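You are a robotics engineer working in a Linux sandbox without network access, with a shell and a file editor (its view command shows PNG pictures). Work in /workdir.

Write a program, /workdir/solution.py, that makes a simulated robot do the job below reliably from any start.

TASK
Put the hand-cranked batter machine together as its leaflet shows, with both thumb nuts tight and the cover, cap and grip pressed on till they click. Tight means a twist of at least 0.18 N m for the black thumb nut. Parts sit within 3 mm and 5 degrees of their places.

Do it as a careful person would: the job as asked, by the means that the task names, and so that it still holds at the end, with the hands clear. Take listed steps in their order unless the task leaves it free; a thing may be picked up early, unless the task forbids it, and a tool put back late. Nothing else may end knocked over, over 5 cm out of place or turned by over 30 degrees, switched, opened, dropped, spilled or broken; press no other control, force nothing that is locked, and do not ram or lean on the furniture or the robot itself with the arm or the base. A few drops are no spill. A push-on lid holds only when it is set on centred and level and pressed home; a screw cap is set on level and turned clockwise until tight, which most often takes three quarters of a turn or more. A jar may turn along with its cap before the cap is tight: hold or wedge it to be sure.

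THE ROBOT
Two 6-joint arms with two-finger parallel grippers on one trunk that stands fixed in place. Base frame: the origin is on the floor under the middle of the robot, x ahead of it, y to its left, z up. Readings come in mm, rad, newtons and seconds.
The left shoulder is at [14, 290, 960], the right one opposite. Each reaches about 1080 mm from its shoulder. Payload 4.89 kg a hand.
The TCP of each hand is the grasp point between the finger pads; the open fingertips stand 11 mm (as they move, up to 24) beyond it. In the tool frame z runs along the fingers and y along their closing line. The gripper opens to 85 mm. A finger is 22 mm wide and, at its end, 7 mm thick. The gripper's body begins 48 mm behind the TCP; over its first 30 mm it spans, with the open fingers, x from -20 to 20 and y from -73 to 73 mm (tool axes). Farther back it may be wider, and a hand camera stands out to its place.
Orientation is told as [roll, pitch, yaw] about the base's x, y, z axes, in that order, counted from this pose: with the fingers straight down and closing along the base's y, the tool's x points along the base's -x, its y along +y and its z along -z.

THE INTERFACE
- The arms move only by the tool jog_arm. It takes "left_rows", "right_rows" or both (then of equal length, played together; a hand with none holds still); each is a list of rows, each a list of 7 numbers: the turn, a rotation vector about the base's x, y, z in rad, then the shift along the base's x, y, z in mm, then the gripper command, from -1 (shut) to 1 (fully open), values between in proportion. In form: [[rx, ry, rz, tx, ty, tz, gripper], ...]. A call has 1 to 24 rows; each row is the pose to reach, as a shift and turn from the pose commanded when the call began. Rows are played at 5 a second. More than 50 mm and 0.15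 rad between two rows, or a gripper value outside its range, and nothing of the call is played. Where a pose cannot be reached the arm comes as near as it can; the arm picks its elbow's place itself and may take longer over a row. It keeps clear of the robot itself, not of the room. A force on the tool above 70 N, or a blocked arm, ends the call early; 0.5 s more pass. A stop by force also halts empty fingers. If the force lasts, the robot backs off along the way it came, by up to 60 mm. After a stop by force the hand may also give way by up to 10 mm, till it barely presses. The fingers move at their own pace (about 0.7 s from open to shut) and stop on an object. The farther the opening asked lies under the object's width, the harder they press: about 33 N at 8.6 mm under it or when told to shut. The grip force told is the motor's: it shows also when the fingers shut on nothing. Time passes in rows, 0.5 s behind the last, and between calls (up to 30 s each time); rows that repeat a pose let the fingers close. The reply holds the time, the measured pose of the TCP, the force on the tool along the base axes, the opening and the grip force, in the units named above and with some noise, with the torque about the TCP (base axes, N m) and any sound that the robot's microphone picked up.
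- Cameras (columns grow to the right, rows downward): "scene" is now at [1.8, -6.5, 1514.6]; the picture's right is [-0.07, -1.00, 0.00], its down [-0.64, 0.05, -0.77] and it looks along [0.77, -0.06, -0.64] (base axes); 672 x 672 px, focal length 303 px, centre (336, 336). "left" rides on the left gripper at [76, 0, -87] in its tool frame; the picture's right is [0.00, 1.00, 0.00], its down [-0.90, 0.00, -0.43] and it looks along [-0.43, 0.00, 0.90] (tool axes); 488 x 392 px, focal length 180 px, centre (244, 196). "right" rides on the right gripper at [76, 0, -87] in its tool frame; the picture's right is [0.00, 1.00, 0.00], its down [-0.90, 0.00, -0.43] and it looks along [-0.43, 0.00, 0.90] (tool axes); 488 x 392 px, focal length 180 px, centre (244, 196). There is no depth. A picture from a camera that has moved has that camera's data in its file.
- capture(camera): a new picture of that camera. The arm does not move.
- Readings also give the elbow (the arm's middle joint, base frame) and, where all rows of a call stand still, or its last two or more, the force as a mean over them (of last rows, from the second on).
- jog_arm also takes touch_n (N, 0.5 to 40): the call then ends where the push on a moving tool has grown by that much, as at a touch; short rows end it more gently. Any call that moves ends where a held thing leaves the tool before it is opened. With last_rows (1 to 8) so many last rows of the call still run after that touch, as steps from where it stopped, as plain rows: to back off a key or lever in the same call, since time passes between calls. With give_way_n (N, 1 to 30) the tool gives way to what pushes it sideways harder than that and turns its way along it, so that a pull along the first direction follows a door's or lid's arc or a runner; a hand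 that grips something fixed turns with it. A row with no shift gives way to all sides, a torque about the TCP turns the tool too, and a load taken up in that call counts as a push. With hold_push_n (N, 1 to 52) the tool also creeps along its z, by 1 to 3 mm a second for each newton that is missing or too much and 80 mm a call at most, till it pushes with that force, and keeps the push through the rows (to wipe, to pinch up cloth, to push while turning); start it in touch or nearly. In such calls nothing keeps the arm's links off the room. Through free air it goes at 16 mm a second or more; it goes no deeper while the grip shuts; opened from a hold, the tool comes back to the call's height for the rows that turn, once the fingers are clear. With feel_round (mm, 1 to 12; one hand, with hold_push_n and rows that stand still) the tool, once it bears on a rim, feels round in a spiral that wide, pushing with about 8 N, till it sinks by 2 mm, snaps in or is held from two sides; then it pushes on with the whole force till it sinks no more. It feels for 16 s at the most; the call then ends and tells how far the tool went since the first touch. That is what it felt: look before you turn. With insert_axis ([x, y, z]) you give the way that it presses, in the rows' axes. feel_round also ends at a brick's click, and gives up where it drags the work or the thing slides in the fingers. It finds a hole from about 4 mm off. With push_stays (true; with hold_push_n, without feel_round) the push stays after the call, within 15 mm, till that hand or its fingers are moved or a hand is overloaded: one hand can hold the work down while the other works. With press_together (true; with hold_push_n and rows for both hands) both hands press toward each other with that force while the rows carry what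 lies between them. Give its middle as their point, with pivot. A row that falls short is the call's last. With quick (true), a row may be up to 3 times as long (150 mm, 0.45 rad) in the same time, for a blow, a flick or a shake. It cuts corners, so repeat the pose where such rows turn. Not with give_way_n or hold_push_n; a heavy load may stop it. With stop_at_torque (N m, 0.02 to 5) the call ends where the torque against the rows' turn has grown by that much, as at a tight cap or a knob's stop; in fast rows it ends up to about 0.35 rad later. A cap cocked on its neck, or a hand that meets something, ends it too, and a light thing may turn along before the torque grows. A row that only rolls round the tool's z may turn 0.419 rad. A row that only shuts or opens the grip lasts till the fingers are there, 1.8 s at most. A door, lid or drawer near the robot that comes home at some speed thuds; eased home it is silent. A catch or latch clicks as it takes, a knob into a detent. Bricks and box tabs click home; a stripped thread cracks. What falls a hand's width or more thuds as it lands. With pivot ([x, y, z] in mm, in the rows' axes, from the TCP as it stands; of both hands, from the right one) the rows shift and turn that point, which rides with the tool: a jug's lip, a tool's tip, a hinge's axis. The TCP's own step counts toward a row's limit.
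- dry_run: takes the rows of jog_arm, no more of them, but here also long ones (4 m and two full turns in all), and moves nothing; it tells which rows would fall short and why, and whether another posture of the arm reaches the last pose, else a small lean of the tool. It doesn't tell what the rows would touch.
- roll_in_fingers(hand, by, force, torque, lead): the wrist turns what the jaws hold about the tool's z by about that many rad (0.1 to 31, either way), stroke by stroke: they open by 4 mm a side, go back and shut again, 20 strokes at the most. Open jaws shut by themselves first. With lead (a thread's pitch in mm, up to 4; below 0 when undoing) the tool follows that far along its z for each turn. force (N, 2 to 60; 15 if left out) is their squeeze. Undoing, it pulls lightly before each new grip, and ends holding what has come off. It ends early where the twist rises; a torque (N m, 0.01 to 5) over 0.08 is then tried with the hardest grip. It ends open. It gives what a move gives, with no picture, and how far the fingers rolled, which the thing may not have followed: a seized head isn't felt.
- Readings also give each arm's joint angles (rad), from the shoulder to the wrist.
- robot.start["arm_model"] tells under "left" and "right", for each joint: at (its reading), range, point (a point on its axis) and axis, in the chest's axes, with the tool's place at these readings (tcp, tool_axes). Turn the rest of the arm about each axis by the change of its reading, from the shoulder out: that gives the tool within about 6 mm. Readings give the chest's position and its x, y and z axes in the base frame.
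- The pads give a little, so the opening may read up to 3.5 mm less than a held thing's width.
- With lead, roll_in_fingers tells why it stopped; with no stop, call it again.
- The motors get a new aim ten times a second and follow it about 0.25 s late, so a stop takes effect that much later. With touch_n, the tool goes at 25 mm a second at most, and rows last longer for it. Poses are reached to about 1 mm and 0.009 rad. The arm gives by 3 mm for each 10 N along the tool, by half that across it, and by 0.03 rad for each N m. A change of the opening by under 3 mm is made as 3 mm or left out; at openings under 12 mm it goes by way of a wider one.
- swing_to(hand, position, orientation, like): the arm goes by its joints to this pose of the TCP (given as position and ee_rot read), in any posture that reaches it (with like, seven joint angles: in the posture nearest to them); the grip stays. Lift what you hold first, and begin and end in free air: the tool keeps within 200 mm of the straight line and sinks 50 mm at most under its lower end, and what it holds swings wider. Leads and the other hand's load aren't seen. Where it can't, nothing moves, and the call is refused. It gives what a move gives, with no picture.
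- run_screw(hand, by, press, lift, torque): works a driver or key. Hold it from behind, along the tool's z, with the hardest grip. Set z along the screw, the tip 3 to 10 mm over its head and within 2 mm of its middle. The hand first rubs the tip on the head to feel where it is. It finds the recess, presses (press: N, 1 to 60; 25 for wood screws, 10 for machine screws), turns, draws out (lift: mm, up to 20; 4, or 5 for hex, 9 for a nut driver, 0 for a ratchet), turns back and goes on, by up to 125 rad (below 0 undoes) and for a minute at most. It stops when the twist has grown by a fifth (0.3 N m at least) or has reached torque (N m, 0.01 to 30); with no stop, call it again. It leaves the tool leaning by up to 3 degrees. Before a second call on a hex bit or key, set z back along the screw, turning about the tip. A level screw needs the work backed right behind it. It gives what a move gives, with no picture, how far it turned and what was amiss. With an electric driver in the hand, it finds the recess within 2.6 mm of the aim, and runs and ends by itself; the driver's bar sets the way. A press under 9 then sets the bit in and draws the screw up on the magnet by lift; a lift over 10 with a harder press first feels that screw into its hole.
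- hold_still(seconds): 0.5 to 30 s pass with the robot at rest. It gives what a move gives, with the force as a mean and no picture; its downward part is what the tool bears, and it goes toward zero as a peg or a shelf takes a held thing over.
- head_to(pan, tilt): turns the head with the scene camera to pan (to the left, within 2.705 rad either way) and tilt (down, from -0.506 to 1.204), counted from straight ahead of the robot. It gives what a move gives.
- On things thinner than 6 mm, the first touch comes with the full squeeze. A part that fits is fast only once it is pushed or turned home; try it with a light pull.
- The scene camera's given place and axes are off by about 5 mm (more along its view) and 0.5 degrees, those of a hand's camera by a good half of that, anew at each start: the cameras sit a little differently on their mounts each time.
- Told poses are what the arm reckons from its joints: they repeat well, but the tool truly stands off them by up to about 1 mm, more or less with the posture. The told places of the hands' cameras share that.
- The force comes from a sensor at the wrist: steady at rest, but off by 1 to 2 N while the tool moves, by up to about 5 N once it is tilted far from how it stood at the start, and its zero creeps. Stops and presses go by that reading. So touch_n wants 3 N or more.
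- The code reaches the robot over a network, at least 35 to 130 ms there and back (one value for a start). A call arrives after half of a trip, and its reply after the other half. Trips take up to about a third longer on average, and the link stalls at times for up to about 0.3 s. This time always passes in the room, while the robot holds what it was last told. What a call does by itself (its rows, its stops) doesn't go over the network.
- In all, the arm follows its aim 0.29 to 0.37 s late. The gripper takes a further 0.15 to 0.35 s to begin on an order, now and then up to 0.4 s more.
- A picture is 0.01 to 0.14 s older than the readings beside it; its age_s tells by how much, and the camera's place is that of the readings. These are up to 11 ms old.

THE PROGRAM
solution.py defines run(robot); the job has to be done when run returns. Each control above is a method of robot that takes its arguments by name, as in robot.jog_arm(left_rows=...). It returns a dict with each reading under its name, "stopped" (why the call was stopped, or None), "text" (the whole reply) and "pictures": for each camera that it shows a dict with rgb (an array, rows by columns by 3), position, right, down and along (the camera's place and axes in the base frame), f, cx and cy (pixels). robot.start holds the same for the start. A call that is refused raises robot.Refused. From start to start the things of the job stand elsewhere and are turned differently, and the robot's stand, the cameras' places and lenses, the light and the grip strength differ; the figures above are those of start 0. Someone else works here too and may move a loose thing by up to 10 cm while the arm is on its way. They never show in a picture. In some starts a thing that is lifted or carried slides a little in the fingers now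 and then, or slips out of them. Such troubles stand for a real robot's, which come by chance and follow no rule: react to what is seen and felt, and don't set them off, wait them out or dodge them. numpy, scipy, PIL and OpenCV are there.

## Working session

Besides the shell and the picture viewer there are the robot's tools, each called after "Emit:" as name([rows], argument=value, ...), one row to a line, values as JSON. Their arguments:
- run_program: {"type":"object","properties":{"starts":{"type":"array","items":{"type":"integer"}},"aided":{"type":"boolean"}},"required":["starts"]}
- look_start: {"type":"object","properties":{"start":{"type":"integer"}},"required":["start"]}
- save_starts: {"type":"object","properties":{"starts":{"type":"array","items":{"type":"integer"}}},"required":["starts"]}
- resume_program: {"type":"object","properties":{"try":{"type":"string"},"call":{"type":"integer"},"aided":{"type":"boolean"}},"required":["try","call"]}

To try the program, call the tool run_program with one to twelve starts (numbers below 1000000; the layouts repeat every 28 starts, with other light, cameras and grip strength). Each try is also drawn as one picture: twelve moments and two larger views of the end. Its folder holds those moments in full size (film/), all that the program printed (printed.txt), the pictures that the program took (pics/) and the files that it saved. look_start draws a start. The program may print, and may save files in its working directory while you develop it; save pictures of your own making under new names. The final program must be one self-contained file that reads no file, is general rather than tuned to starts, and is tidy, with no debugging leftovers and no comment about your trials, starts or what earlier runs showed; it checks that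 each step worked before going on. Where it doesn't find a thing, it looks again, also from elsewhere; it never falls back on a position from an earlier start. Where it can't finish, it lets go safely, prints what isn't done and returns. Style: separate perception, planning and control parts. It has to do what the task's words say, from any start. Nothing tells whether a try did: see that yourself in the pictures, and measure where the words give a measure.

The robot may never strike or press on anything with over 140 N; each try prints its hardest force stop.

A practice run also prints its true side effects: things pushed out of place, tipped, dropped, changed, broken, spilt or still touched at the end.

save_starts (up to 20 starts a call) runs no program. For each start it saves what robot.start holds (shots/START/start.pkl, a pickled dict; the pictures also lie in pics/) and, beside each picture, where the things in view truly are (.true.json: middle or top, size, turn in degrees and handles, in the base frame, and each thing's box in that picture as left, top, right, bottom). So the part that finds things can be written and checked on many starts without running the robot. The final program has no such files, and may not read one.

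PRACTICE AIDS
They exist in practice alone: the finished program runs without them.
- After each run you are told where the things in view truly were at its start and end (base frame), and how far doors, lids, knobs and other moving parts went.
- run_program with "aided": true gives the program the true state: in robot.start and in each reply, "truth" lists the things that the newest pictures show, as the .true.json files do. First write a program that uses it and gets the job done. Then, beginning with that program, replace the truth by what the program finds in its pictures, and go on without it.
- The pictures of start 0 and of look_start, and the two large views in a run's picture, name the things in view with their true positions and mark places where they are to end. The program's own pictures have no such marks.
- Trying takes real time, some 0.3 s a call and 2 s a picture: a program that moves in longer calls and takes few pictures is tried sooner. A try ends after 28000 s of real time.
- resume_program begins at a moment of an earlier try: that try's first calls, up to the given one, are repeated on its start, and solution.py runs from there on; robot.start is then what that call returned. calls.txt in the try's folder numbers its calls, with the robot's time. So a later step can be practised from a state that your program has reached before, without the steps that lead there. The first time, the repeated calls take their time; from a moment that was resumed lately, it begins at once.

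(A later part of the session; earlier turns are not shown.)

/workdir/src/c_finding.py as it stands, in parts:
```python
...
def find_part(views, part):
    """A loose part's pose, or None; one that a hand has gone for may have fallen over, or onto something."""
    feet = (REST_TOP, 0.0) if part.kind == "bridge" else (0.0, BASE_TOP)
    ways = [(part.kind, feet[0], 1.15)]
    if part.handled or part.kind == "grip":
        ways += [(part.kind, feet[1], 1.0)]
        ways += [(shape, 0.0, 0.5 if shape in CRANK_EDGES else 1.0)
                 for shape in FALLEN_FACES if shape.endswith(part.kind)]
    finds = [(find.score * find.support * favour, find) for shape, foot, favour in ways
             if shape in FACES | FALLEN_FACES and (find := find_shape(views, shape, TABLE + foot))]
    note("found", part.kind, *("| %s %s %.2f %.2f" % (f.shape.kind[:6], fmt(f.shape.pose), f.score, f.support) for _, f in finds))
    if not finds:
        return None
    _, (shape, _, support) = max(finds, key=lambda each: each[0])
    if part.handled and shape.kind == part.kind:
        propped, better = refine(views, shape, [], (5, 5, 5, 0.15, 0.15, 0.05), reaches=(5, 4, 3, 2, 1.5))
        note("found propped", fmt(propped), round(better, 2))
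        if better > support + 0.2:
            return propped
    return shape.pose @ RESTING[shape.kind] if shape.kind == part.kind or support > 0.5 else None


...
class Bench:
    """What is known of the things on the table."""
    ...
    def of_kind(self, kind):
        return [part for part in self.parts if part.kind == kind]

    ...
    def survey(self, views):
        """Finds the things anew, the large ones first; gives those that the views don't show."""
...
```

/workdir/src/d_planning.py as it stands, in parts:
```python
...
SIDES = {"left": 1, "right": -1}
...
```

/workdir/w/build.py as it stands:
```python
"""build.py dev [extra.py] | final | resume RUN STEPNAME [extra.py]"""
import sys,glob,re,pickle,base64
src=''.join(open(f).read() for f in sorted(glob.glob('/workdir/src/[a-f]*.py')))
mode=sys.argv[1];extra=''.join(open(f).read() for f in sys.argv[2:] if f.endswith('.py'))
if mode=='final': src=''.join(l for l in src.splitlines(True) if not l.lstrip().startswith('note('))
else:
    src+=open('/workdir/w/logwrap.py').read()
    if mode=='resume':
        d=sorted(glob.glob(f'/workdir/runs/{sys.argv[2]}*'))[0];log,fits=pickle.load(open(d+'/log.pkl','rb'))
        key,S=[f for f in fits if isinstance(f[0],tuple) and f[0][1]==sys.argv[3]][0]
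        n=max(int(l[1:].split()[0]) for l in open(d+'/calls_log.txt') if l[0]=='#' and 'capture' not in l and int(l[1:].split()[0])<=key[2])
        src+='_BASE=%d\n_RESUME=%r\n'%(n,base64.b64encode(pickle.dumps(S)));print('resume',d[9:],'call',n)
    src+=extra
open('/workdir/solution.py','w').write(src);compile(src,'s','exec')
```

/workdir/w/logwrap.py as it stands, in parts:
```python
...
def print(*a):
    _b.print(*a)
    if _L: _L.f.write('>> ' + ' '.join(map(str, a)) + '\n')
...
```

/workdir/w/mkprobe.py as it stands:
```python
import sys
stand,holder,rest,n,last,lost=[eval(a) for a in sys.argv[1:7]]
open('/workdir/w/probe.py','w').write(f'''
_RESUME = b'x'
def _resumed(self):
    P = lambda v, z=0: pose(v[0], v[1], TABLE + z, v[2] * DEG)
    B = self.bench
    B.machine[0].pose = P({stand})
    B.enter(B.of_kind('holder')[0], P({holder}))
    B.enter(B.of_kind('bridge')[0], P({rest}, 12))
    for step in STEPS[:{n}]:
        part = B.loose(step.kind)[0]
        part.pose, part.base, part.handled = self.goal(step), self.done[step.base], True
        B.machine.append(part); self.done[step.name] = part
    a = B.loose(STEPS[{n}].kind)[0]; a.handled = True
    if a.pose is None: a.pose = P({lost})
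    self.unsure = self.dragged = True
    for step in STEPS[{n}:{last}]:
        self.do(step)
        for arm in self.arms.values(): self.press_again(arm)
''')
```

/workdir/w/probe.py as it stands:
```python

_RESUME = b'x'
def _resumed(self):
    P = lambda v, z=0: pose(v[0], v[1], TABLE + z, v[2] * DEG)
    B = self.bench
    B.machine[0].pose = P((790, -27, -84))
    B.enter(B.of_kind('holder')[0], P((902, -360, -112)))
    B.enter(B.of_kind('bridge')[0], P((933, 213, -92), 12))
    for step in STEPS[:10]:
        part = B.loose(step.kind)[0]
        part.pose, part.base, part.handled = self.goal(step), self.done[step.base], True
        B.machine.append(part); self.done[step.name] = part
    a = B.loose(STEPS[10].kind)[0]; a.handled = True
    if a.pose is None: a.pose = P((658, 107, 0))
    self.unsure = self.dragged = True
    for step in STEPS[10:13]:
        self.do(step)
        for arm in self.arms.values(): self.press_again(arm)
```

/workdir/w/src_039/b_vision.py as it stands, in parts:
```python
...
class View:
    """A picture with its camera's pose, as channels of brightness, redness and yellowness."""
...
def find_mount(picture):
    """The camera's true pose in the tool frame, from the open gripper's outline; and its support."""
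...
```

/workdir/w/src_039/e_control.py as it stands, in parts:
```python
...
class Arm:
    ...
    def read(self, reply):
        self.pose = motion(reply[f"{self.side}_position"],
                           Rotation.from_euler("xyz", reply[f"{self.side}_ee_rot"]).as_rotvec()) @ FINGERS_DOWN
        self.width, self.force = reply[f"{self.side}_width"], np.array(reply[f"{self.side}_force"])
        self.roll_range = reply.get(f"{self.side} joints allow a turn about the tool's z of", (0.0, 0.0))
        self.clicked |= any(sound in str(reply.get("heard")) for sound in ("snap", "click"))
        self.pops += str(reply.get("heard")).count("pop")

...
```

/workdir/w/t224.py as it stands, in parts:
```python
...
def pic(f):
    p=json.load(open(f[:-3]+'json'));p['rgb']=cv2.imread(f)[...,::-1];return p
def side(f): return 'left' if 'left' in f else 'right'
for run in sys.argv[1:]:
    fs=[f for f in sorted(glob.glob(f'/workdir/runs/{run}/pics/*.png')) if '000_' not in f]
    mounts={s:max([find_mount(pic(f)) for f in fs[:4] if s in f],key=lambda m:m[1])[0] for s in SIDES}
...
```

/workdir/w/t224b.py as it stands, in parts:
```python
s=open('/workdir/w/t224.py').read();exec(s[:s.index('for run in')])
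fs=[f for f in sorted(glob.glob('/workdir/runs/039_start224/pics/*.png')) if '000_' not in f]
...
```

```bash
cd /workdir && cat > w/t224c.py <<'EOF'
s=open('/workdir/w/t224.py').read();exec(s[:s.index('for run in')])
def note(*a):
    if a[:2]==('found','crank'):
        v=[(x.split()[1],float(x.split()[-2])*float(x.split()[-1])) for x in a[2:]]
        up=max([b for k,b in v if k=='crank'],default=0);ed=max([b for k,b in v if k!='crank'],default=0)
        print(RUN,'up %.2f edge %.2f ratio %.2f'%(up,ed,ed/max(up,1e-6)),flush=True)
for d in sorted(glob.glob('/workdir/runs/'+sys.argv[1])):
    RUN=d[14:]
    fs=[f for f in sorted(glob.glob(f'{d}/pics/*.png')) if '000_' not in f]
    if len(fs)<4: continue
    mounts={s:max([find_mount(pic(f)) for f in fs[:4] if s in f],key=lambda m:m[1])[0] for s in SIDES}
    V=lambda f:View(pic(f),mounts[side(f)],85)
    B=Bench();c=B.of_kind('crank')[0];c.handled=True
    B.survey([V(f) for f in fs[:4]])
EOF
(timeout 550 python w/t224c.py '039_*' > w/o1.txt 2>&1 &) ; timeout 550 python w/t224c.py '035_*' > w/o2.txt 2>&1; sleep 5; cat w/o1.txt w/o2.txt
```

```text
039_start222 up 0.25 edge 0.27 ratio 1.06
039_start224 up 0.36 edge 0.18 ratio 0.51
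039_start225 up 0.25 edge 0.14 ratio 0.56
039_start227 up 0.26 edge 0.25 ratio 0.98
039_start228 up 0.19 edge 0.14 ratio 0.74
039_start229 up 0.32 edge 0.17 ratio 0.55
039_start230 up 0.30 edge 0.21 ratio 0.70
039_start231 up 0.35 edge 0.20 ratio 0.56
039_start232 up 0.13 edge 0.25 ratio 1.91
039_start233 up 0.25 edge 0.18 ratio 0.74
039_start234 up 0.34 edge 0.18 ratio 0.54
039_start235 up 0.31 edge 0.23 ratio 0.74
035_start207 up 0.37 edge 0.14 ratio 0.39
035_start208 up 0.31 edge 0.33 ratio 1.05
035_start209 up 0.37 edge 0.18 ratio 0.49
035_start210 up 0.39 edge 0.24 ratio 0.61
035_start211 up 0.28 edge 0.18 ratio 0.65
035_start212 up 0.39 edge 0.31 ratio 0.79
035_start213 up 0.34 edge 0.18 ratio 0.52
035_start214 up 0.42 edge 0.20 ratio 0.47
035_start215 up 0.29 edge 0.19 ratio 0.64
035_start216 up 0.24 edge 0.39 ratio 1.65
035_start217 up 0.36 edge 0.25 ratio 0.69
035_start221 up 0.32 edge 0.25 ratio 0.77
```

```bash
cd /workdir && sed -i 's/0.0, 0.5 if shape in CRANK_EDGES/0.0, 0.56 if shape in CRANK_EDGES/' src/c_finding.py && grep -n "0.56" src/c_finding.py && python w/mkprobe.py "(763,-2,-90)" "(878,-376,-95)" "(900,213,-92)" 12 13 "(605,-53,0)" && python w/build.py dev w/probe.py && sed -n 312,326p runs/039_start230/calls.txt
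```

```text
205:        ways += [(shape, 0.0, 0.56 if shape in CRANK_EDGES else 1.0)
312 737.0 s jog_arm
313 739.4 s jog_arm
314 741.0 s jog_arm
315 742.2 s jog_arm
316 743.7 s jog_arm
317 744.9 s jog_arm
318 746.3 s jog_arm
319 747.9 s jog_arm
320 748.0 s capture
321 751.5 s jog_arm
322 752.5 s jog_arm
323 754.8 s jog_arm
324 754.9 s capture
325 756.0 s jog_arm
326 758.3 s jog_arm
```

Emit:
resume_program(try="039_start230", call=320)

```text
start 230: the program ran to its end; ended at 842 s after 41 calls; force stops 0; side effects: none; picture: runs/042_start230/film.png
truly, at the start (base frame, mm): batter machine stand middle [763.0, -2.0, 813.0], turned -90.0 degrees; enamel batter bowl middle [709.0, 260.0, 786.0], turned -78.0 degrees; gear bridge middle [900.0, 213.0, 762.0], turned -92.0 degrees; paddle beater middle [881.0, -335.0, 809.0], turned -95.0 degrees; small gear middle [630.0, -199.0, 746.0], turned -82.0 degrees; paddle beater middle [875.0, -416.0, 809.0], turned -95.0 degrees; small gear middle [787.0, -164.0, 746.0], turned -89.0 degrees; large gear middle [685.0, -329.0, 764.0], turned -84.0 degrees; crank arm middle [613.0, 106.0, 755.0], turned -102.0 degrees; black thumb nut middle [654.0, -1.0, 748.0], turned -103.0 degrees; black thumb nut middle [653.0, -56.0, 748.0], turned -101.0 degrees; gear cover middle [898.0, -207.0, 754.0], turned -77.0 degrees; red hub cap middle [699.0, -242.0, 747.0], turned -122.0 degrees; wooden crank grip middle [605.0, -53.0, 758.0], turned -94.0 degrees; beater holder middle [878.0, -376.0, 792.0], turned -95.0 degrees
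truly, at the end (base frame, mm): batter machine stand middle [763.0, -2.0, 813.0], turned -90.0 degrees; enamel batter bowl middle [764.0, -3.0, 802.0], turned -109.0 degrees; gear bridge middle [763.0, -2.0, 874.0], turned -90.0 degrees; paddle beater middle [763.0, 38.0, 839.0], turned -92.0 degrees; small gear middle [764.0, -44.0, 883.0], turned -89.0 degrees; paddle beater middle [764.0, -43.0, 839.0], turned -90.0 degrees; small gear middle [764.0, 39.0, 883.0], turned 87.0 degrees; large gear middle [763.0, -3.0, 899.0], turned -89.0 degrees; crank arm middle [764.0, -29.0, 918.0], turned -89.0 degrees; black thumb nut middle [763.0, 102.0, 882.0], turned -117.0 degrees; black thumb nut middle [764.0, -106.0, 882.0], turned -116.0 degrees; gear cover middle [763.0, -2.0, 888.0], turned -90.0 degrees; red hub cap middle [763.0, -3.0, 922.0], turned -12.0 degrees; wooden crank grip middle [764.0, -58.0, 930.0], turned -65.0 degrees; beater holder middle [878.0, -376.0, 792.0], turned -95.0 degrees
The batter machine is together.
```

```bash
cd /workdir && python w/build.py final && awk 'length>120' solution.py | wc -l; grep -c 'note(' solution.py; python -m pyflakes solution.py 2>&1 | head; rm -rf w/src_043; cp -r src w/src_043; cp solution.py w/solution_043.py; md5sum solution.py; wc -l solution.py
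```

```text
0
0
python3.13: No module named pyflakes
155847f9be11322fc4b19b1eb481b9d6  solution.py
1711 solution.py
```

Emit:
run_program(starts=[236,237,238,239,240,241,242,243,244,245,246,247])

```text
start 236: the program ran to its end; ended at 798 s after 342 calls; force stops 0; side effects: none; picture: runs/043_start236/film.png
truly, at the start (base frame, mm): batter machine stand middle [760.0, 12.0, 813.0], turned -88.0 degrees; enamel batter bowl middle [713.0, 273.0, 786.0], turned -109.0 degrees; gear bridge middle [905.0, 159.0, 762.0], turned -101.0 degrees; paddle beater middle [922.0, -293.0, 809.0], turned -86.0 degrees; small gear middle [629.0, -199.0, 746.0], turned -82.0 degrees; paddle beater middle [928.0, -374.0, 809.0], turned -86.0 degrees; small gear middle [704.0, -179.0, 746.0], turned -59.0 degrees; large gear middle [650.0, -283.0, 764.0], turned -102.0 degrees; crank arm middle [642.0, 101.0, 755.0], turned -85.0 degrees; black thumb nut middle [652.0, 24.0, 748.0], turned -100.0 degrees; black thumb nut middle [762.0, -155.0, 748.0], turned -89.0 degrees; gear cover middle [801.0, -364.0, 754.0], turned -73.0 degrees; wooden crank grip middle [746.0, -235.0, 758.0], turned -64.0 degrees; samovar urn middle [786.0, -695.0, 796.0], turned -90.0 degrees; beater holder middle [925.0, -333.0, 792.0], turned -86.0 degrees; vent ring middle [670.0, -770.0, 752.0], turned -90.0 degrees
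truly, at the end (base frame, mm): batter machine stand middle [760.0, 12.0, 813.0], turned -89.0 degrees; enamel batter bowl middle [760.0, 12.0, 802.0], turned -136.0 degrees; gear bridge middle [760.0, 12.0, 874.0], turned -89.0 degrees; paddle beater middle [760.0, 52.0, 839.0], turned -89.0 degrees; small gear middle [760.0, -29.0, 883.0], turned -89.0 degrees; paddle beater middle [761.0, -28.0, 839.0], turned -89.0 degrees; small gear middle [760.0, 53.0, 883.0], turned 91.0 degrees; large gear middle [760.0, 11.0, 899.0], turned -89.0 degrees; crank arm middle [760.0, -15.0, 918.0], turned -89.0 degrees; black thumb nut middle [757.0, 116.0, 882.0], turned -116.0 degrees; black thumb nut middle [763.0, -92.0, 882.0], turned -135.0 degrees; gear cover middle [760.0, 12.0, 888.0], turned -89.0 degrees; red hub cap middle [760.0, 11.0, 922.0], turned -42.0 degrees; wooden crank grip middle [760.0, -44.0, 930.0], turned -47.0 degrees
The batter machine is together.

start 237: the program ran to its end; ended at 778 s after 350 calls; force stops 0; side effects: none; picture: runs/043_start237/film.png
truly, at the start (base frame, mm): batter machine stand middle [757.0, -2.0, 813.0], turned -91.0 degrees; enamel batter bowl middle [705.0, 251.0, 786.0], turned -95.0 degrees; gear bridge middle [918.0, 135.0, 762.0], turned -83.0 degrees; paddle beater middle [905.0, -229.0, 809.0], turned -71.0 degrees; small gear middle [611.0, -206.0, 746.0], turned -90.0 degrees; paddle beater middle [930.0, -306.0, 809.0], turned -71.0 degrees; small gear middle [771.0, -164.0, 746.0], turned -101.0 degrees; large gear middle [667.0, -287.0, 764.0], turned -92.0 degrees; crank arm middle [603.0, 11.0, 755.0], turned -89.0 degrees; black thumb nut middle [654.0, 97.0, 748.0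], turned -105.0 degrees; black thumb nut middle [715.0, -173.0, 748.0], turned -88.0 degrees; gear cover middle [795.0, -318.0, 754.0], turned -89.0 degrees; red hub cap middle [879.0, -105.0, 747.0], turned -100.0 degrees; wooden crank grip middle [658.0, -123.0, 758.0], turned -88.0 degrees; beater holder middle [917.0, -268.0, 792.0], turned -71.0 degrees; drying rest middle [918.0, 135.0, 746.0], turned -83.0 degrees
truly, at the end (base frame, mm): batter machine stand middle [757.0, -2.0, 813.0], turned -91.0 degrees; enamel batter bowl middle [756.0, -3.0, 802.0], turned -130.0 degrees; gear bridge middle [757.0, -3.0, 874.0], turned -91.0 degrees; paddle beater middle [758.0, 38.0, 839.0], turned -91.0 degrees; small gear middle [757.0, -44.0, 883.0], turned -91.0 degrees; paddle beater middle [757.0, -43.0, 839.0], turned -91.0 degrees; small gear middle [758.0, 38.0, 883.0], turned 89.0 degrees; large gear middle [757.0, -4.0, 899.0], turned -90.0 degrees; crank arm middle [757.0, -30.0, 918.0], turned -90.0 degrees; black thumb nut middle [759.0, 101.0, 882.0], turned -137.0 degrees; black thumb nut middle [755.0, -106.0, 882.0], turned -90.0 degrees; gear cover middle [757.0, -3.0, 888.0], turned -91.0 degrees; red hub cap middle [757.0, -4.0, 922.0], turned 18.0 degrees; wooden crank grip middle [756.0, -59.0, 930.0], turned -75.0 degrees
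The batter machine is together.

start 238: the program ran to its end; ended at 726 s after 345 calls; force stops 0; side effects: none; picture: runs/043_start238/film.png
truly, at the start (base frame, mm): batter machine stand middle [765.0, -41.0, 813.0], turned -95.0 degrees; enamel batter bowl middle [694.0, 276.0, 786.0], turned -87.0 degrees; gear bridge middle [893.0, 223.0, 762.0], turned -94.0 degrees; paddle beater middle [941.0, -339.0, 809.0], turned -121.0 degrees; small gear middle [647.0, -186.0, 746.0], turned -96.0 degrees; paddle beater middle [899.0, -409.0, 809.0], turned -121.0 degrees; small gear middle [709.0, -221.0, 746.0], turned -89.0 degrees; large gear middle [683.0, -313.0, 764.0], turned -101.0 degrees; crank arm middle [649.0, 96.0, 755.0], turned -88.0 degrees; black thumb nut middle [639.0, 2.0, 748.0], turned -99.0 degrees; black thumb nut middle [623.0, -70.0, 748.0], turned -73.0 degrees; gear cover middle [779.0, -376.0, 754.0], turned -98.0 degrees; red hub cap middle [876.0, -234.0, 747.0], turned -72.0 degrees; wooden crank grip middle [652.0, -130.0, 758.0], turned -83.0 degrees; samovar urn middle [786.0, -695.0, 796.0], turned -90.0 degrees; beater holder middle [920.0, -374.0, 792.0], turned -121.0 degrees
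truly, at the end (base frame, mm): batter machine stand middle [765.0, -41.0, 813.0], turned -95.0 degrees; enamel batter bowl middle [764.0, -42.0, 802.0], turned -136.0 degrees; gear bridge middle [765.0, -41.0, 874.0], turned -95.0 degrees; paddle beater middle [769.0, -1.0, 839.0], turned -95.0 degrees; small gear middle [769.0, 0.0, 883.0], turned 85.0 degrees; paddle beater middle [762.0, -82.0, 839.0], turned -95.0 degrees; small gear middle [762.0, -82.0, 883.0], turned -95.0 degrees; large gear middle [765.0, -42.0, 899.0], turned -96.0 degrees; crank arm middle [763.0, -68.0, 918.0], turned -95.0 degrees; black thumb nut middle [774.0, 62.0, 882.0], turned -103.0 degrees; black thumb nut middle [756.0, -145.0, 882.0], turned -49.0 degrees; gear cover middle [765.0, -41.0, 888.0], turned -97.0 degrees; red hub cap middle [765.0, -42.0, 922.0], turned -138.0 degrees; wooden crank grip middle [760.0, -97.0, 930.0], turned -73.0 degrees
The batter machine is together.

start 239: the program ran to its end; ended at 718 s after 340 calls; force stops 0; side effects: none; picture: runs/043_start239/film.png
truly, at the start (base frame, mm): batter machine stand middle [806.0, -49.0, 813.0], turned -93.0 degrees; enamel batter bowl middle [701.0, 259.0, 786.0], turned -102.0 degrees; gear bridge middle [883.0, 249.0, 762.0], turned -77.0 degrees; paddle beater middle [883.0, -261.0, 809.0], turned -70.0 degrees; small gear middle [623.0, -244.0, 746.0], turned -69.0 degrees; paddle beater middle [910.0, -338.0, 809.0], turned -70.0 degrees; small gear middle [707.0, -253.0, 746.0], turned -86.0 degrees; large gear middle [642.0, -312.0, 764.0], turned -91.0 degrees; crank arm middle [633.0, 107.0, 755.0], turned -94.0 degrees; black thumb nut middle [654.0, 25.0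, 748.0], turned -98.0 degrees; black thumb nut middle [698.0, -21.0, 748.0], turned -90.0 degrees; gear cover middle [775.0, -330.0, 754.0], turned -90.0 degrees; red hub cap middle [694.0, -131.0, 747.0], turned -82.0 degrees; wooden crank grip middle [635.0, -188.0, 758.0], turned -124.0 degrees; beater holder middle [896.0, -300.0, 792.0], turned -70.0 degrees; samovar urn middle [786.0, -695.0, 796.0], turned -90.0 degrees
truly, at the end (base frame, mm): batter machine stand middle [806.0, -49.0, 813.0], turned -93.0 degrees; enamel batter bowl middle [805.0, -49.0, 802.0], turned -179.0 degrees; gear bridge middle [806.0, -49.0, 874.0], turned -93.0 degrees; paddle beater middle [810.0, -9.0, 839.0], turned -93.0 degrees; small gear middle [805.0, -91.0, 883.0], turned -93.0 degrees; paddle beater middle [805.0, -90.0, 839.0], turned -93.0 degrees; small gear middle [810.0, -9.0, 883.0], turned 87.0 degrees; large gear middle [806.0, -50.0, 899.0], turned -94.0 degrees; crank arm middle [805.0, -76.0, 918.0], turned -93.0 degrees; black thumb nut middle [800.0, -152.0, 882.0], turned -72.0 degrees; black thumb nut middle [812.0, 55.0, 882.0], turned -107.0 degrees; gear cover middle [806.0, -49.0, 888.0], turned -93.0 degrees; red hub cap middle [806.0, -50.0, 922.0], turned -86.0 degrees; wooden crank grip middle [803.0, -105.0, 930.0], turned -128.0 degrees
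The batter machine is together.

start 240: the program ran to its end; ended at 893 s after 399 calls; force stops 0; side effects: none; picture: runs/043_start240/film.png
truly, at the start (base frame, mm): batter machine stand middle [758.0, -9.0, 813.0], turned -85.0 degrees; enamel batter bowl middle [705.0, 244.0, 786.0], turned -79.0 degrees; gear bridge middle [912.0, 182.0, 762.0], turned -100.0 degrees; paddle beater middle [885.0, -338.0, 809.0], turned -95.0 degrees; small gear middle [628.0, -210.0, 746.0], turned -66.0 degrees; paddle beater middle [878.0, -419.0, 809.0], turned -95.0 degrees; small gear middle [691.0, -169.0, 746.0], turned -91.0 degrees; large gear middle [685.0, -324.0, 764.0], turned -69.0 degrees; crank arm middle [612.0, 77.0, 755.0], turned -100.0 degrees; black thumb nut middle [649.0, -9.0, 748.0], turned -97.0 degrees; black thumb nut middle [746.0, -185.0, 748.0], turned -56.0 degrees; gear cover middle [778.0, -344.0, 754.0], turned -90.0 degrees; red hub cap middle [887.0, -173.0, 747.0], turned -98.0 degrees; wooden crank grip middle [732.0, -239.0, 758.0], turned -74.0 degrees; beater holder middle [881.0, -378.0, 792.0], turned -95.0 degrees
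truly, at the end (base frame, mm): batter machine stand middle [758.0, -9.0, 813.0], turned -85.0 degrees; enamel batter bowl middle [757.0, -9.0, 802.0], turned -118.0 degrees; gear bridge middle [757.0, -9.0, 874.0], turned -84.0 degrees; paddle beater middle [753.0, 32.0, 839.0], turned -85.0 degrees; small gear middle [762.0, -49.0, 883.0], turned -84.0 degrees; paddle beater middle [762.0, -49.0, 839.0], turned -85.0 degrees; small gear middle [753.0, 32.0, 883.0], turned 96.0 degrees; large gear middle [758.0, -9.0, 899.0], turned -84.0 degrees; crank arm middle [760.0, -36.0, 918.0], turned -85.0 degrees; black thumb nut middle [748.0, 95.0, 882.0], turned -94.0 degrees; black thumb nut middle [767.0, -112.0, 882.0], turned -33.0 degrees; gear cover middle [757.0, -9.0, 888.0], turned -85.0 degrees; red hub cap middle [758.0, -10.0, 922.0], turned -122.0 degrees; wooden crank grip middle [762.0, -64.0, 930.0], turned -68.0 degrees; beater holder middle [881.0, -378.0, 792.0], turned -95.0 degrees
right thumb nut: it isn't where it was
crank: it slipped out of the fingers
The batter machine is together.

start 241: the program ran to its end; ended at 798 s after 358 calls; force stops 0; side effects: none; picture: runs/043_start241/film.png
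truly, at the start (base frame, mm): batter machine stand middle [744.0, -46.0, 813.0], turned -88.0 degrees; enamel batter bowl middle [717.0, 241.0, 786.0], turned -97.0 degrees; gear bridge middle [898.0, 267.0, 762.0], turned -71.0 degrees; paddle beater middle [892.0, -345.0, 809.0], turned -55.0 degrees; small gear middle [631.0, -194.0, 746.0], turned -97.0 degrees; paddle beater middle [938.0, -411.0, 809.0], turned -55.0 degrees; small gear middle [861.0, -194.0, 746.0], turned -84.0 degrees; large gear middle [665.0, -309.0, 764.0], turned -104.0 degrees; crank arm middle [617.0, 77.0, 755.0], turned -92.0 degrees; black thumb nut middle [636.0, -5.0, 748.0], turned -93.0 degrees; black thumb nut middle [631.0, -55.0, 748.0], turned -79.0 degrees; gear cover middle [770.0, -336.0, 754.0], turned -100.0 degrees; red hub cap middle [858.0, -137.0, 747.0], turned -121.0 degrees; wooden crank grip middle [621.0, -122.0, 758.0], turned -79.0 degrees
truly, at the end (base frame, mm): batter machine stand middle [744.0, -46.0, 813.0], turned -88.0 degrees; enamel batter bowl middle [744.0, -45.0, 802.0], turned -126.0 degrees; gear bridge middle [744.0, -46.0, 874.0], turned -89.0 degrees; paddle beater middle [744.0, -5.0, 839.0], turned -89.0 degrees; small gear middle [744.0, -5.0, 883.0], turned 91.0 degrees; paddle beater middle [746.0, -87.0, 839.0], turned -88.0 degrees; small gear middle [746.0, -87.0, 883.0], turned -88.0 degrees; large gear middle [744.0, -47.0, 899.0], turned -88.0 degrees; crank arm middle [745.0, -73.0, 918.0], turned -88.0 degrees; black thumb nut middle [741.0, 58.0, 882.0], turned -68.0 degrees; black thumb nut middle [747.0, -149.0, 882.0], turned -96.0 degrees; gear cover middle [744.0, -46.0, 888.0], turned -89.0 degrees; red hub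 cap middle [744.0, -47.0, 922.0], turned 151.0 degrees; wooden crank grip middle [746.0, -102.0, 930.0], turned -78.0 degrees
bowl: it isn't where it was
The batter machine is together.

start 242: the program ran to its end; ended at 825 s after 369 calls; force stops 0; side effects: none; picture: runs/043_start242/film.png
truly, at the start (base frame, mm): batter machine stand middle [760.0, -31.0, 813.0], turned -93.0 degrees; enamel batter bowl middle [722.0, 261.0, 786.0], turned -80.0 degrees; gear bridge middle [882.0, 241.0, 762.0], turned -84.0 degrees; paddle beater middle [946.0, -297.0, 809.0], turned -96.0 degrees; small gear middle [640.0, -201.0, 746.0], turned -75.0 degrees; paddle beater middle [938.0, -377.0, 809.0], turned -96.0 degrees; small gear middle [704.0, -189.0, 746.0], turned -87.0 degrees; large gear middle [655.0, -299.0, 764.0], turned -79.0 degrees; crank arm middle [638.0, 93.0, 755.0], turned -91.0 degrees; black thumb nut middle [639.0, 3.0, 748.0], turned -97.0 degrees; black thumb nut middle [625.0, -64.0, 748.0], turned -112.0 degrees; gear cover middle [781.0, -315.0, 754.0], turned -121.0 degrees; red hub cap middle [907.0, -109.0, 747.0], turned -69.0 degrees; wooden crank grip middle [647.0, -145.0, 758.0], turned -108.0 degrees; beater holder middle [942.0, -337.0, 792.0], turned -96.0 degrees; drying rest middle [882.0, 241.0, 746.0], turned -84.0 degrees
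truly, at the end (base frame, mm): batter machine stand middle [760.0, -31.0, 813.0], turned -93.0 degrees; enamel batter bowl middle [760.0, -32.0, 802.0], turned -127.0 degrees; gear bridge middle [760.0, -32.0, 874.0], turned -93.0 degrees; paddle beater middle [763.0, 8.0, 839.0], turned -93.0 degrees; small gear middle [758.0, -73.0, 883.0], turned -93.0 degrees; paddle beater middle [758.0, -73.0, 839.0], turned -93.0 degrees; small gear middle [763.0, 8.0, 883.0], turned 87.0 degrees; large gear middle [761.0, -32.0, 899.0], turned -93.0 degrees; crank arm middle [759.0, -59.0, 918.0], turned -93.0 degrees; black thumb nut middle [766.0, 73.0, 882.0], turned -83.0 degrees; black thumb nut middle [755.0, -135.0, 882.0], turned -83.0 degrees; gear cover middle [760.0, -32.0, 888.0], turned -93.0 degrees; red hub cap middle [761.0, -33.0, 922.0], turned -103.0 degrees; wooden crank grip middle [758.0, -88.0, 930.0], turned -111.0 degrees
large gear: the fingers didn't close on it as they should
The batter machine is together.

start 243: the program ran to its end; ended at 779 s after 335 calls; force stops 0; side effects: none; picture: runs/043_start243/film.png
truly, at the start (base frame, mm): batter machine stand middle [769.0, -47.0, 813.0], turned -88.0 degrees; enamel batter bowl middle [688.0, 264.0, 786.0], turned -90.0 degrees; gear bridge middle [896.0, 234.0, 762.0], turned -97.0 degrees; paddle beater middle [886.0, -288.0, 809.0], turned -84.0 degrees; small gear middle [621.0, -197.0, 746.0], turned -112.0 degrees; paddle beater middle [894.0, -368.0, 809.0], turned -84.0 degrees; small gear middle [713.0, -222.0, 746.0], turned -93.0 degrees; large gear middle [638.0, -282.0, 764.0], turned -82.0 degrees; crank arm middle [659.0, 81.0, 755.0],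 turned -85.0 degrees; black thumb nut middle [627.0, -6.0, 748.0], turned -85.0 degrees; black thumb nut middle [625.0, -77.0, 748.0], turned -84.0 degrees; gear cover middle [733.0, -332.0, 754.0], turned -96.0 degrees; red hub cap middle [919.0, -192.0, 747.0], turned -61.0 degrees; wooden crank grip middle [662.0, -137.0, 758.0], turned -69.0 degrees; drying rest middle [896.0, 234.0, 746.0], turned -97.0 degrees; samovar urn middle [786.0, -695.0, 796.0], turned -90.0 degrees
truly, at the end (base frame, mm): batter machine stand middle [769.0, -47.0, 813.0], turned -88.0 degrees; enamel batter bowl middle [769.0, -48.0, 802.0], turned -147.0 degrees; gear bridge middle [770.0, -48.0, 874.0], turned -88.0 degrees; paddle beater middle [769.0, -8.0, 839.0], turned -88.0 degrees; small gear middle [771.0, -89.0, 883.0], turned -87.0 degrees; paddle beater middle [772.0, -89.0, 839.0], turned -88.0 degrees; small gear middle [769.0, -7.0, 883.0], turned 92.0 degrees; large gear middle [770.0, -48.0, 899.0], turned -88.0 degrees; crank arm middle [771.0, -75.0, 918.0], turned -88.0 degrees; black thumb nut middle [766.0, 56.0, 882.0], turned -51.0 degrees; black thumb nut middle [773.0, -151.0, 882.0], turned -49.0 degrees; gear cover middle [770.0, -48.0, 888.0], turned -88.0 degrees; red hub cap middle [770.0, -49.0, 922.0], turned -75.0 degrees; wooden crank grip middle [772.0, -104.0, 930.0], turned -66.0 degrees
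The batter machine is together.

start 244: the program ran to its end; ended at 851 s after 353 calls; force stops 0; side effects: none; picture: runs/043_start244/film.png
truly, at the start (base frame, mm): batter machine stand middle [772.0, -39.0, 813.0], turned -101.0 degrees; enamel batter bowl middle [706.0, 267.0, 786.0], turned -85.0 degrees; gear bridge middle [912.0, 278.0, 762.0], turned -83.0 degrees; paddle beater middle [892.0, -321.0, 809.0], turned -77.0 degrees; small gear middle [613.0, -175.0, 746.0], turned -86.0 degrees; paddle beater middle [911.0, -400.0, 809.0], turned -77.0 degrees; small gear middle [730.0, -219.0, 746.0], turned -90.0 degrees; large gear middle [682.0, -287.0, 764.0], turned -98.0 degrees; crank arm middle [621.0, 89.0, 755.0], turned -80.0 degrees; black thumb nut middle [636.0, 15.0, 748.0], turned -99.0 degrees; black thumb nut middle [625.0, -78.0, 748.0], turned -80.0 degrees; gear cover middle [769.0, -345.0, 754.0], turned -89.0 degrees; red hub cap middle [919.0, -80.0, 747.0], turned -91.0 degrees; wooden crank grip middle [627.0, -128.0, 758.0], turned -89.0 degrees; beater holder middle [901.0, -360.0, 792.0], turned -77.0 degrees
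truly, at the end (base frame, mm): batter machine stand middle [772.0, -39.0, 813.0], turned -101.0 degrees; enamel batter bowl middle [771.0, -39.0, 802.0], turned -138.0 degrees; gear bridge middle [772.0, -39.0, 874.0], turned -101.0 degrees; paddle beater middle [779.0, 1.0, 839.0], turned -101.0 degrees; small gear middle [763.0, -80.0, 883.0], turned -102.0 degrees; paddle beater middle [764.0, -79.0, 839.0], turned -102.0 degrees; small gear middle [779.0, 2.0, 883.0], turned 79.0 degrees; large gear middle [772.0, -39.0, 898.0], turned -101.0 degrees; crank arm middle [767.0, -65.0, 918.0], turned -101.0 degrees; black thumb nut middle [792.0, 63.0, 882.0], turned -79.0 degrees; black thumb nut middle [752.0, -141.0, 882.0], turned -127.0 degrees; gear cover middle [772.0, -39.0, 888.0], turned -102.0 degrees; red hub cap middle [902.0, -30.0, 747.0], turned 65.0 degrees; wooden crank grip middle [627.0, -128.0, 758.0], turned -89.0 degrees
cap: it slipped out of the fingers
cap: no hand can get at it
cap: no hand can get at it
cap: no hand can get at it
cap: no hand can get at it
cap: no hand can get at it
Stopped: the cap failed 6 times
Not done: cap, grip

start 245: the program ran to its end; ended at 783 s after 342 calls; force stops 0; side effects: none; picture: runs/043_start245/film.png
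truly, at the start (base frame, mm): batter machine stand middle [758.0, -26.0, 813.0], turned -86.0 degrees; enamel batter bowl middle [694.0, 258.0, 786.0], turned -85.0 degrees; gear bridge middle [866.0, 255.0, 762.0], turned -91.0 degrees; paddle beater middle [895.0, -250.0, 809.0], turned -74.0 degrees; small gear middle [668.0, -199.0, 746.0], turned -67.0 degrees; paddle beater middle [917.0, -328.0, 809.0], turned -74.0 degrees; small gear middle [731.0, -218.0, 746.0], turned -73.0 degrees; large gear middle [679.0, -290.0, 764.0], turned -91.0 degrees; crank arm middle [625.0, 116.0, 755.0], turned -74.0 degrees; black thumb nut middle [625.0, -8.0, 748.0], turned -87.0 degrees; black thumb nut middle [624.0, -64.0, 748.0], turned -89.0 degrees; gear cover middle [791.0, -335.0, 754.0], turned -92.0 degrees; red hub cap middle [778.0, -235.0, 747.0], turned -81.0 degrees; wooden crank grip middle [618.0, -108.0, 758.0], turned -82.0 degrees; drying rest middle [866.0, 255.0, 746.0], turned -91.0 degrees; beater holder middle [906.0, -289.0, 792.0], turned -74.0 degrees
truly, at the end (base frame, mm): batter machine stand middle [758.0, -26.0, 813.0], turned -86.0 degrees; enamel batter bowl middle [758.0, -26.0, 802.0], turned -123.0 degrees; gear bridge middle [758.0, -26.0, 874.0], turned -86.0 degrees; paddle beater middle [755.0, 14.0, 839.0], turned -86.0 degrees; small gear middle [755.0, 14.0, 883.0], turned 94.0 degrees; paddle beater middle [761.0, -67.0, 839.0], turned -86.0 degrees; small gear middle [762.0, -68.0, 883.0], turned -85.0 degrees; large gear middle [758.0, -27.0, 899.0], turned -86.0 degrees; crank arm middle [760.0, -53.0, 918.0], turned -86.0 degrees; black thumb nut middle [750.0, 78.0, 882.0], turned -52.0 degrees; black thumb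 nut middle [766.0, -129.0, 882.0], turned -168.0 degrees; gear cover middle [758.0, -26.0, 888.0], turned -86.0 degrees; red hub cap middle [758.0, -27.0, 922.0], turned -108.0 degrees; wooden crank grip middle [762.0, -82.0, 930.0], turned -78.0 degrees
The batter machine is together.

start 246: the program ran to its end; ended at 777 s after 342 calls; force stops 0; side effects: none; picture: runs/043_start246/film.png
truly, at the start (base frame, mm): batter machine stand middle [784.0, -32.0, 813.0], turned -106.0 degrees; enamel batter bowl middle [678.0, 212.0, 786.0], turned -86.0 degrees; gear bridge middle [854.0, 269.0, 762.0], turned -88.0 degrees; paddle beater middle [902.0, -357.0, 809.0], turned -104.0 degrees; small gear middle [649.0, -240.0, 746.0], turned -111.0 degrees; paddle beater middle [883.0, -436.0, 809.0], turned -104.0 degrees; small gear middle [749.0, -230.0, 746.0], turned -101.0 degrees; large gear middle [672.0, -319.0, 764.0], turned -82.0 degrees; crank arm middle [650.0, 72.0, 755.0], turned -83.0 degrees; black thumb nut middle [653.0, -3.0, 748.0], turned -94.0 degrees; black thumb nut middle [621.0, -77.0, 748.0], turned -96.0 degrees; gear cover middle [769.0, -339.0, 754.0], turned -88.0 degrees; red hub cap middle [835.0, -227.0, 747.0], turned -114.0 degrees; wooden crank grip middle [653.0, -152.0, 758.0], turned -116.0 degrees; samovar urn middle [786.0, -695.0, 796.0], turned -90.0 degrees; beater holder middle [893.0, -397.0, 792.0], turned -104.0 degrees
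truly, at the end (base frame, mm): batter machine stand middle [784.0, -32.0, 813.0], turned -106.0 degrees; enamel batter bowl middle [784.0, -31.0, 802.0], turned -70.0 degrees; gear bridge middle [785.0, -32.0, 874.0], turned -106.0 degrees; paddle beater middle [796.0, 7.0, 839.0], turned -105.0 degrees; small gear middle [774.0, -71.0, 883.0], turned -105.0 degrees; paddle beater middle [775.0, -71.0, 839.0], turned -105.0 degrees; small gear middle [796.0, 8.0, 883.0], turned 74.0 degrees; large gear middle [785.0, -33.0, 899.0], turned -106.0 degrees; crank arm middle [777.0, -58.0, 918.0], turned -106.0 degrees; black thumb nut middle [812.0, 68.0, 882.0], turned -78.0 degrees; black thumb nut middle [757.0, -132.0, 882.0], turned -87.0 degrees; gear cover middle [785.0, -32.0, 888.0], turned -106.0 degrees; red hub cap middle [785.0, -33.0, 922.0], turned 170.0 degrees; wooden crank grip middle [769.0, -86.0, 930.0], turned -101.0 degrees; beater holder middle [893.0, -396.0, 792.0], turned -104.0 degrees
The batter machine is together.

start 247: the program ran to its end; ended at 813 s after 371 calls; force stops 0; side effects: none; picture: runs/043_start247/film.png
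truly, at the start (base frame, mm): batter machine stand middle [818.0, -52.0, 813.0], turned -97.0 degrees; enamel batter bowl middle [692.0, 268.0, 786.0], turned -79.0 degrees; gear bridge middle [888.0, 231.0, 762.0], turned -87.0 degrees; paddle beater middle [930.0, -347.0, 809.0], turned -70.0 degrees; small gear middle [628.0, -216.0, 746.0], turned -109.0 degrees; paddle beater middle [957.0, -423.0, 809.0], turned -70.0 degrees; small gear middle [761.0, -214.0, 746.0], turned -86.0 degrees; large gear middle [659.0, -308.0, 764.0], turned -96.0 degrees; crank arm middle [620.0, 88.0, 755.0], turned -75.0 degrees; black thumb nut middle [633.0, 0.0, 748.0], turned -113.0 degrees; black thumb nut middle [667.0, -73.0, 748.0], turned -111.0 degrees; gear cover middle [764.0, -335.0, 754.0], turned -108.0 degrees; red hub cap middle [678.0, -236.0, 747.0], turned -68.0 degrees; wooden crank grip middle [617.0, -54.0, 758.0], turned -78.0 degrees; drying rest middle [888.0, 231.0, 746.0], turned -87.0 degrees
truly, at the end (base frame, mm): batter machine stand middle [818.0, -52.0, 813.0], turned -97.0 degrees; enamel batter bowl middle [818.0, -52.0, 802.0], turned -55.0 degrees; gear bridge middle [818.0, -52.0, 874.0], turned -96.0 degrees; paddle beater middle [823.0, -12.0, 839.0], turned -96.0 degrees; small gear middle [815.0, -93.0, 883.0], turned -96.0 degrees; paddle beater middle [815.0, -92.0, 839.0], turned -96.0 degrees; small gear middle [823.0, -12.0, 883.0], turned 83.0 degrees; large gear middle [818.0, -53.0, 899.0], turned -96.0 degrees; crank arm middle [815.0, -79.0, 918.0], turned -97.0 degrees; black thumb nut middle [830.0, 51.0, 882.0], turned 145.0 degrees; black thumb nut middle [806.0, -155.0, 882.0], turned -117.0 degrees; gear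 cover middle [818.0, -52.0, 888.0], turned -96.0 degrees; red hub cap middle [818.0, -53.0, 922.0], turned -120.0 degrees; wooden crank grip middle [812.0, -108.0, 930.0], turned -84.0 degrees
cover: it slipped out of the fingers
The batter machine is together.
```

```bash
cd /workdir && ls runs/043_start244/pics | grep png | tail -30 | tr '\n' ' '; sed -n 1,135p src/a_geometry.py
```

```text
288_right.png 291_right.png 308_right.png 312_right.png 316_right.png 319_right.png 326_right.png 329_right.png 333_right.png 337_right.png 344_right.png 346_right.png 352_left.png 354_left.png 357_right.png 359_right.png 363_left.png 365_left.png 368_right.png 370_right.png 373_left.png 375_left.png 379_right.png 381_right.png 384_left.png 386_left.png 389_right.png 391_right.png 395_left.png 397_left.png """Puts the hand-cranked batter machine together as its leaflet shows.

Lengths are in mm, angles in rad and forces in N. A pose is a 4 x 4 matrix in the base frame.
The parts of the file: geometry, perception, planning, control and the job itself.
"""
import functools
import itertools
from typing import NamedTuple

import cv2
import numpy as np
from scipy import ndimage
from scipy.spatial.transform import Rotation

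# ======================================================================================
# Geometry: poses, and the shapes of the parts and of the hand
# ======================================================================================

DEG = np.pi / 180
UP = np.array([0.0, 0.0, 1.0])


def pose(x=0.0, y=0.0, z=0.0, yaw=0.0):
    c, s = np.cos(yaw), np.sin(yaw)
    return np.array([[c, -s, 0, x], [s, c, 0, y], [0, 0, 1, z], [0, 0, 0, 1.0]])


def motion(shift=(0, 0, 0), turn=(0, 0, 0)):
    result = np.eye(4)
    result[:3, :3] = Rotation.from_rotvec(turn).as_matrix()
    result[:3, 3] = shift
    return result


def inverse(frame):
    return np.linalg.inv(frame)


def carry(frame, points):
    return np.asarray(points, float) @ frame[:3, :3].T + frame[:3, 3]


def raised(frame, height):
    return pose(z=height) @ frame


def at_height(frame, height):
    return raised(frame, height - frame[2, 3])


def swung(frame, centre, angle):
    """The frame turned about the vertical through the centre's origin."""
    return motion(centre[:3, 3], angle * UP) @ motion(-centre[:3, 3]) @ frame


def turn_between(start, end):
    return Rotation.from_matrix(end[:3, :3] @ start[:3, :3].T).as_rotvec()


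def angle_between(start, end):
    return float(np.linalg.norm(turn_between(start, end)))


def between(start, end, share):
    frame = motion(turn=share * turn_between(start, end)) @ start
    frame[:3, 3] = start[:3, 3] + share * (end - start)[:3, 3]
    return frame


def distance(first, second):
    return float(np.linalg.norm(first[:3, 3] - second[:3, 3]))


def yaw_of(frame):
    return float(np.arctan2(frame[1, 0], frame[0, 0]))


def tilt_of(frame):
    return float(np.arccos(np.clip(frame[2, 2], -1, 1)))


def wrap(angle, period=2 * np.pi):
    return (angle + period / 2) % period - period / 2


def unit(vectors):
    return vectors / (np.linalg.norm(vectors, axis=-1, keepdims=True) + 1e-12)


def arc(radius, x=0.0, y=0.0, first=0.0, last=352.5, count=48):
    angles = np.linspace(first, last, count) * DEG
    return np.c_[x + radius * np.cos(angles), y + radius * np.sin(angles)]


def mirrored(quarter):
    """A whole outline from its first quadrant."""
    half = np.r_[quarter, quarter[::-1] * [-1, 1]]
    return np.r_[half, -half]


def oblong(length, width, corner=0.0, x=0.0):
    return mirrored(arc(corner, length / 2 - corner, width / 2 - corner, 0, 90, 4)) + [x, 0]


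def cog(teeth, flank):
    """A gear's outline, with a tooth on the x axis; the flank lists (radius, half thickness)."""
    tooth = [(r, -np.arcsin(h / r)) for r, h in flank] + [(r, np.arcsin(h / r)) for r, h in flank[::-1]]
    return np.array([[r * np.cos(a + 2 * np.pi * k / teeth), r * np.sin(a + 2 * np.pi * k / teeth)]
                     for k in range(teeth) for r, a in tooth])


def prism(colour, low, high, *outlines, step=0.5):
    """Slices (height, colour, is a top face, outlines) of a solid with upright walls."""
    heights = np.linspace(low, high, int(np.ceil((high - low) / step)) + 1)
    return [(z, colour, z == heights[-1], outlines) for z in heights]


def turned(colour, profile, x=0.0, step=0.5, flat_top=True, section=arc):
    """Slices of a solid whose profile lists (height, radius)."""
    heights, radii = np.array(profile, float).T
    levels = np.linspace(heights[0], heights[-1], int(np.ceil((heights[-1] - heights[0]) / step)) + 1)
    return [(z, colour, flat_top and z == levels[-1], (section(np.interp(z, heights, radii)) + [x, 0],))
            for z in levels]


def laid_down(slices, frame):
    """The level slices of a slim solid that lies in this pose, with its y axis level."""
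    sides = [np.array(sorted(outline[outline[:, 1] >= 0].tolist())).T for _, _, _, (outline,) in slices]
    result = []
    for level in np.arange(0.25, 31, 0.5):
        rim = []
        for (z, colour, _, _), side in zip(slices, sides):
            x = (level - frame[2, 3] - z * frame[2, 2]) / frame[2, 0]
            y = np.interp(x, *side, left=0, right=0)
            rim.append((y > 0 and colour, carry(frame, (x, y, z))[:2]))
```

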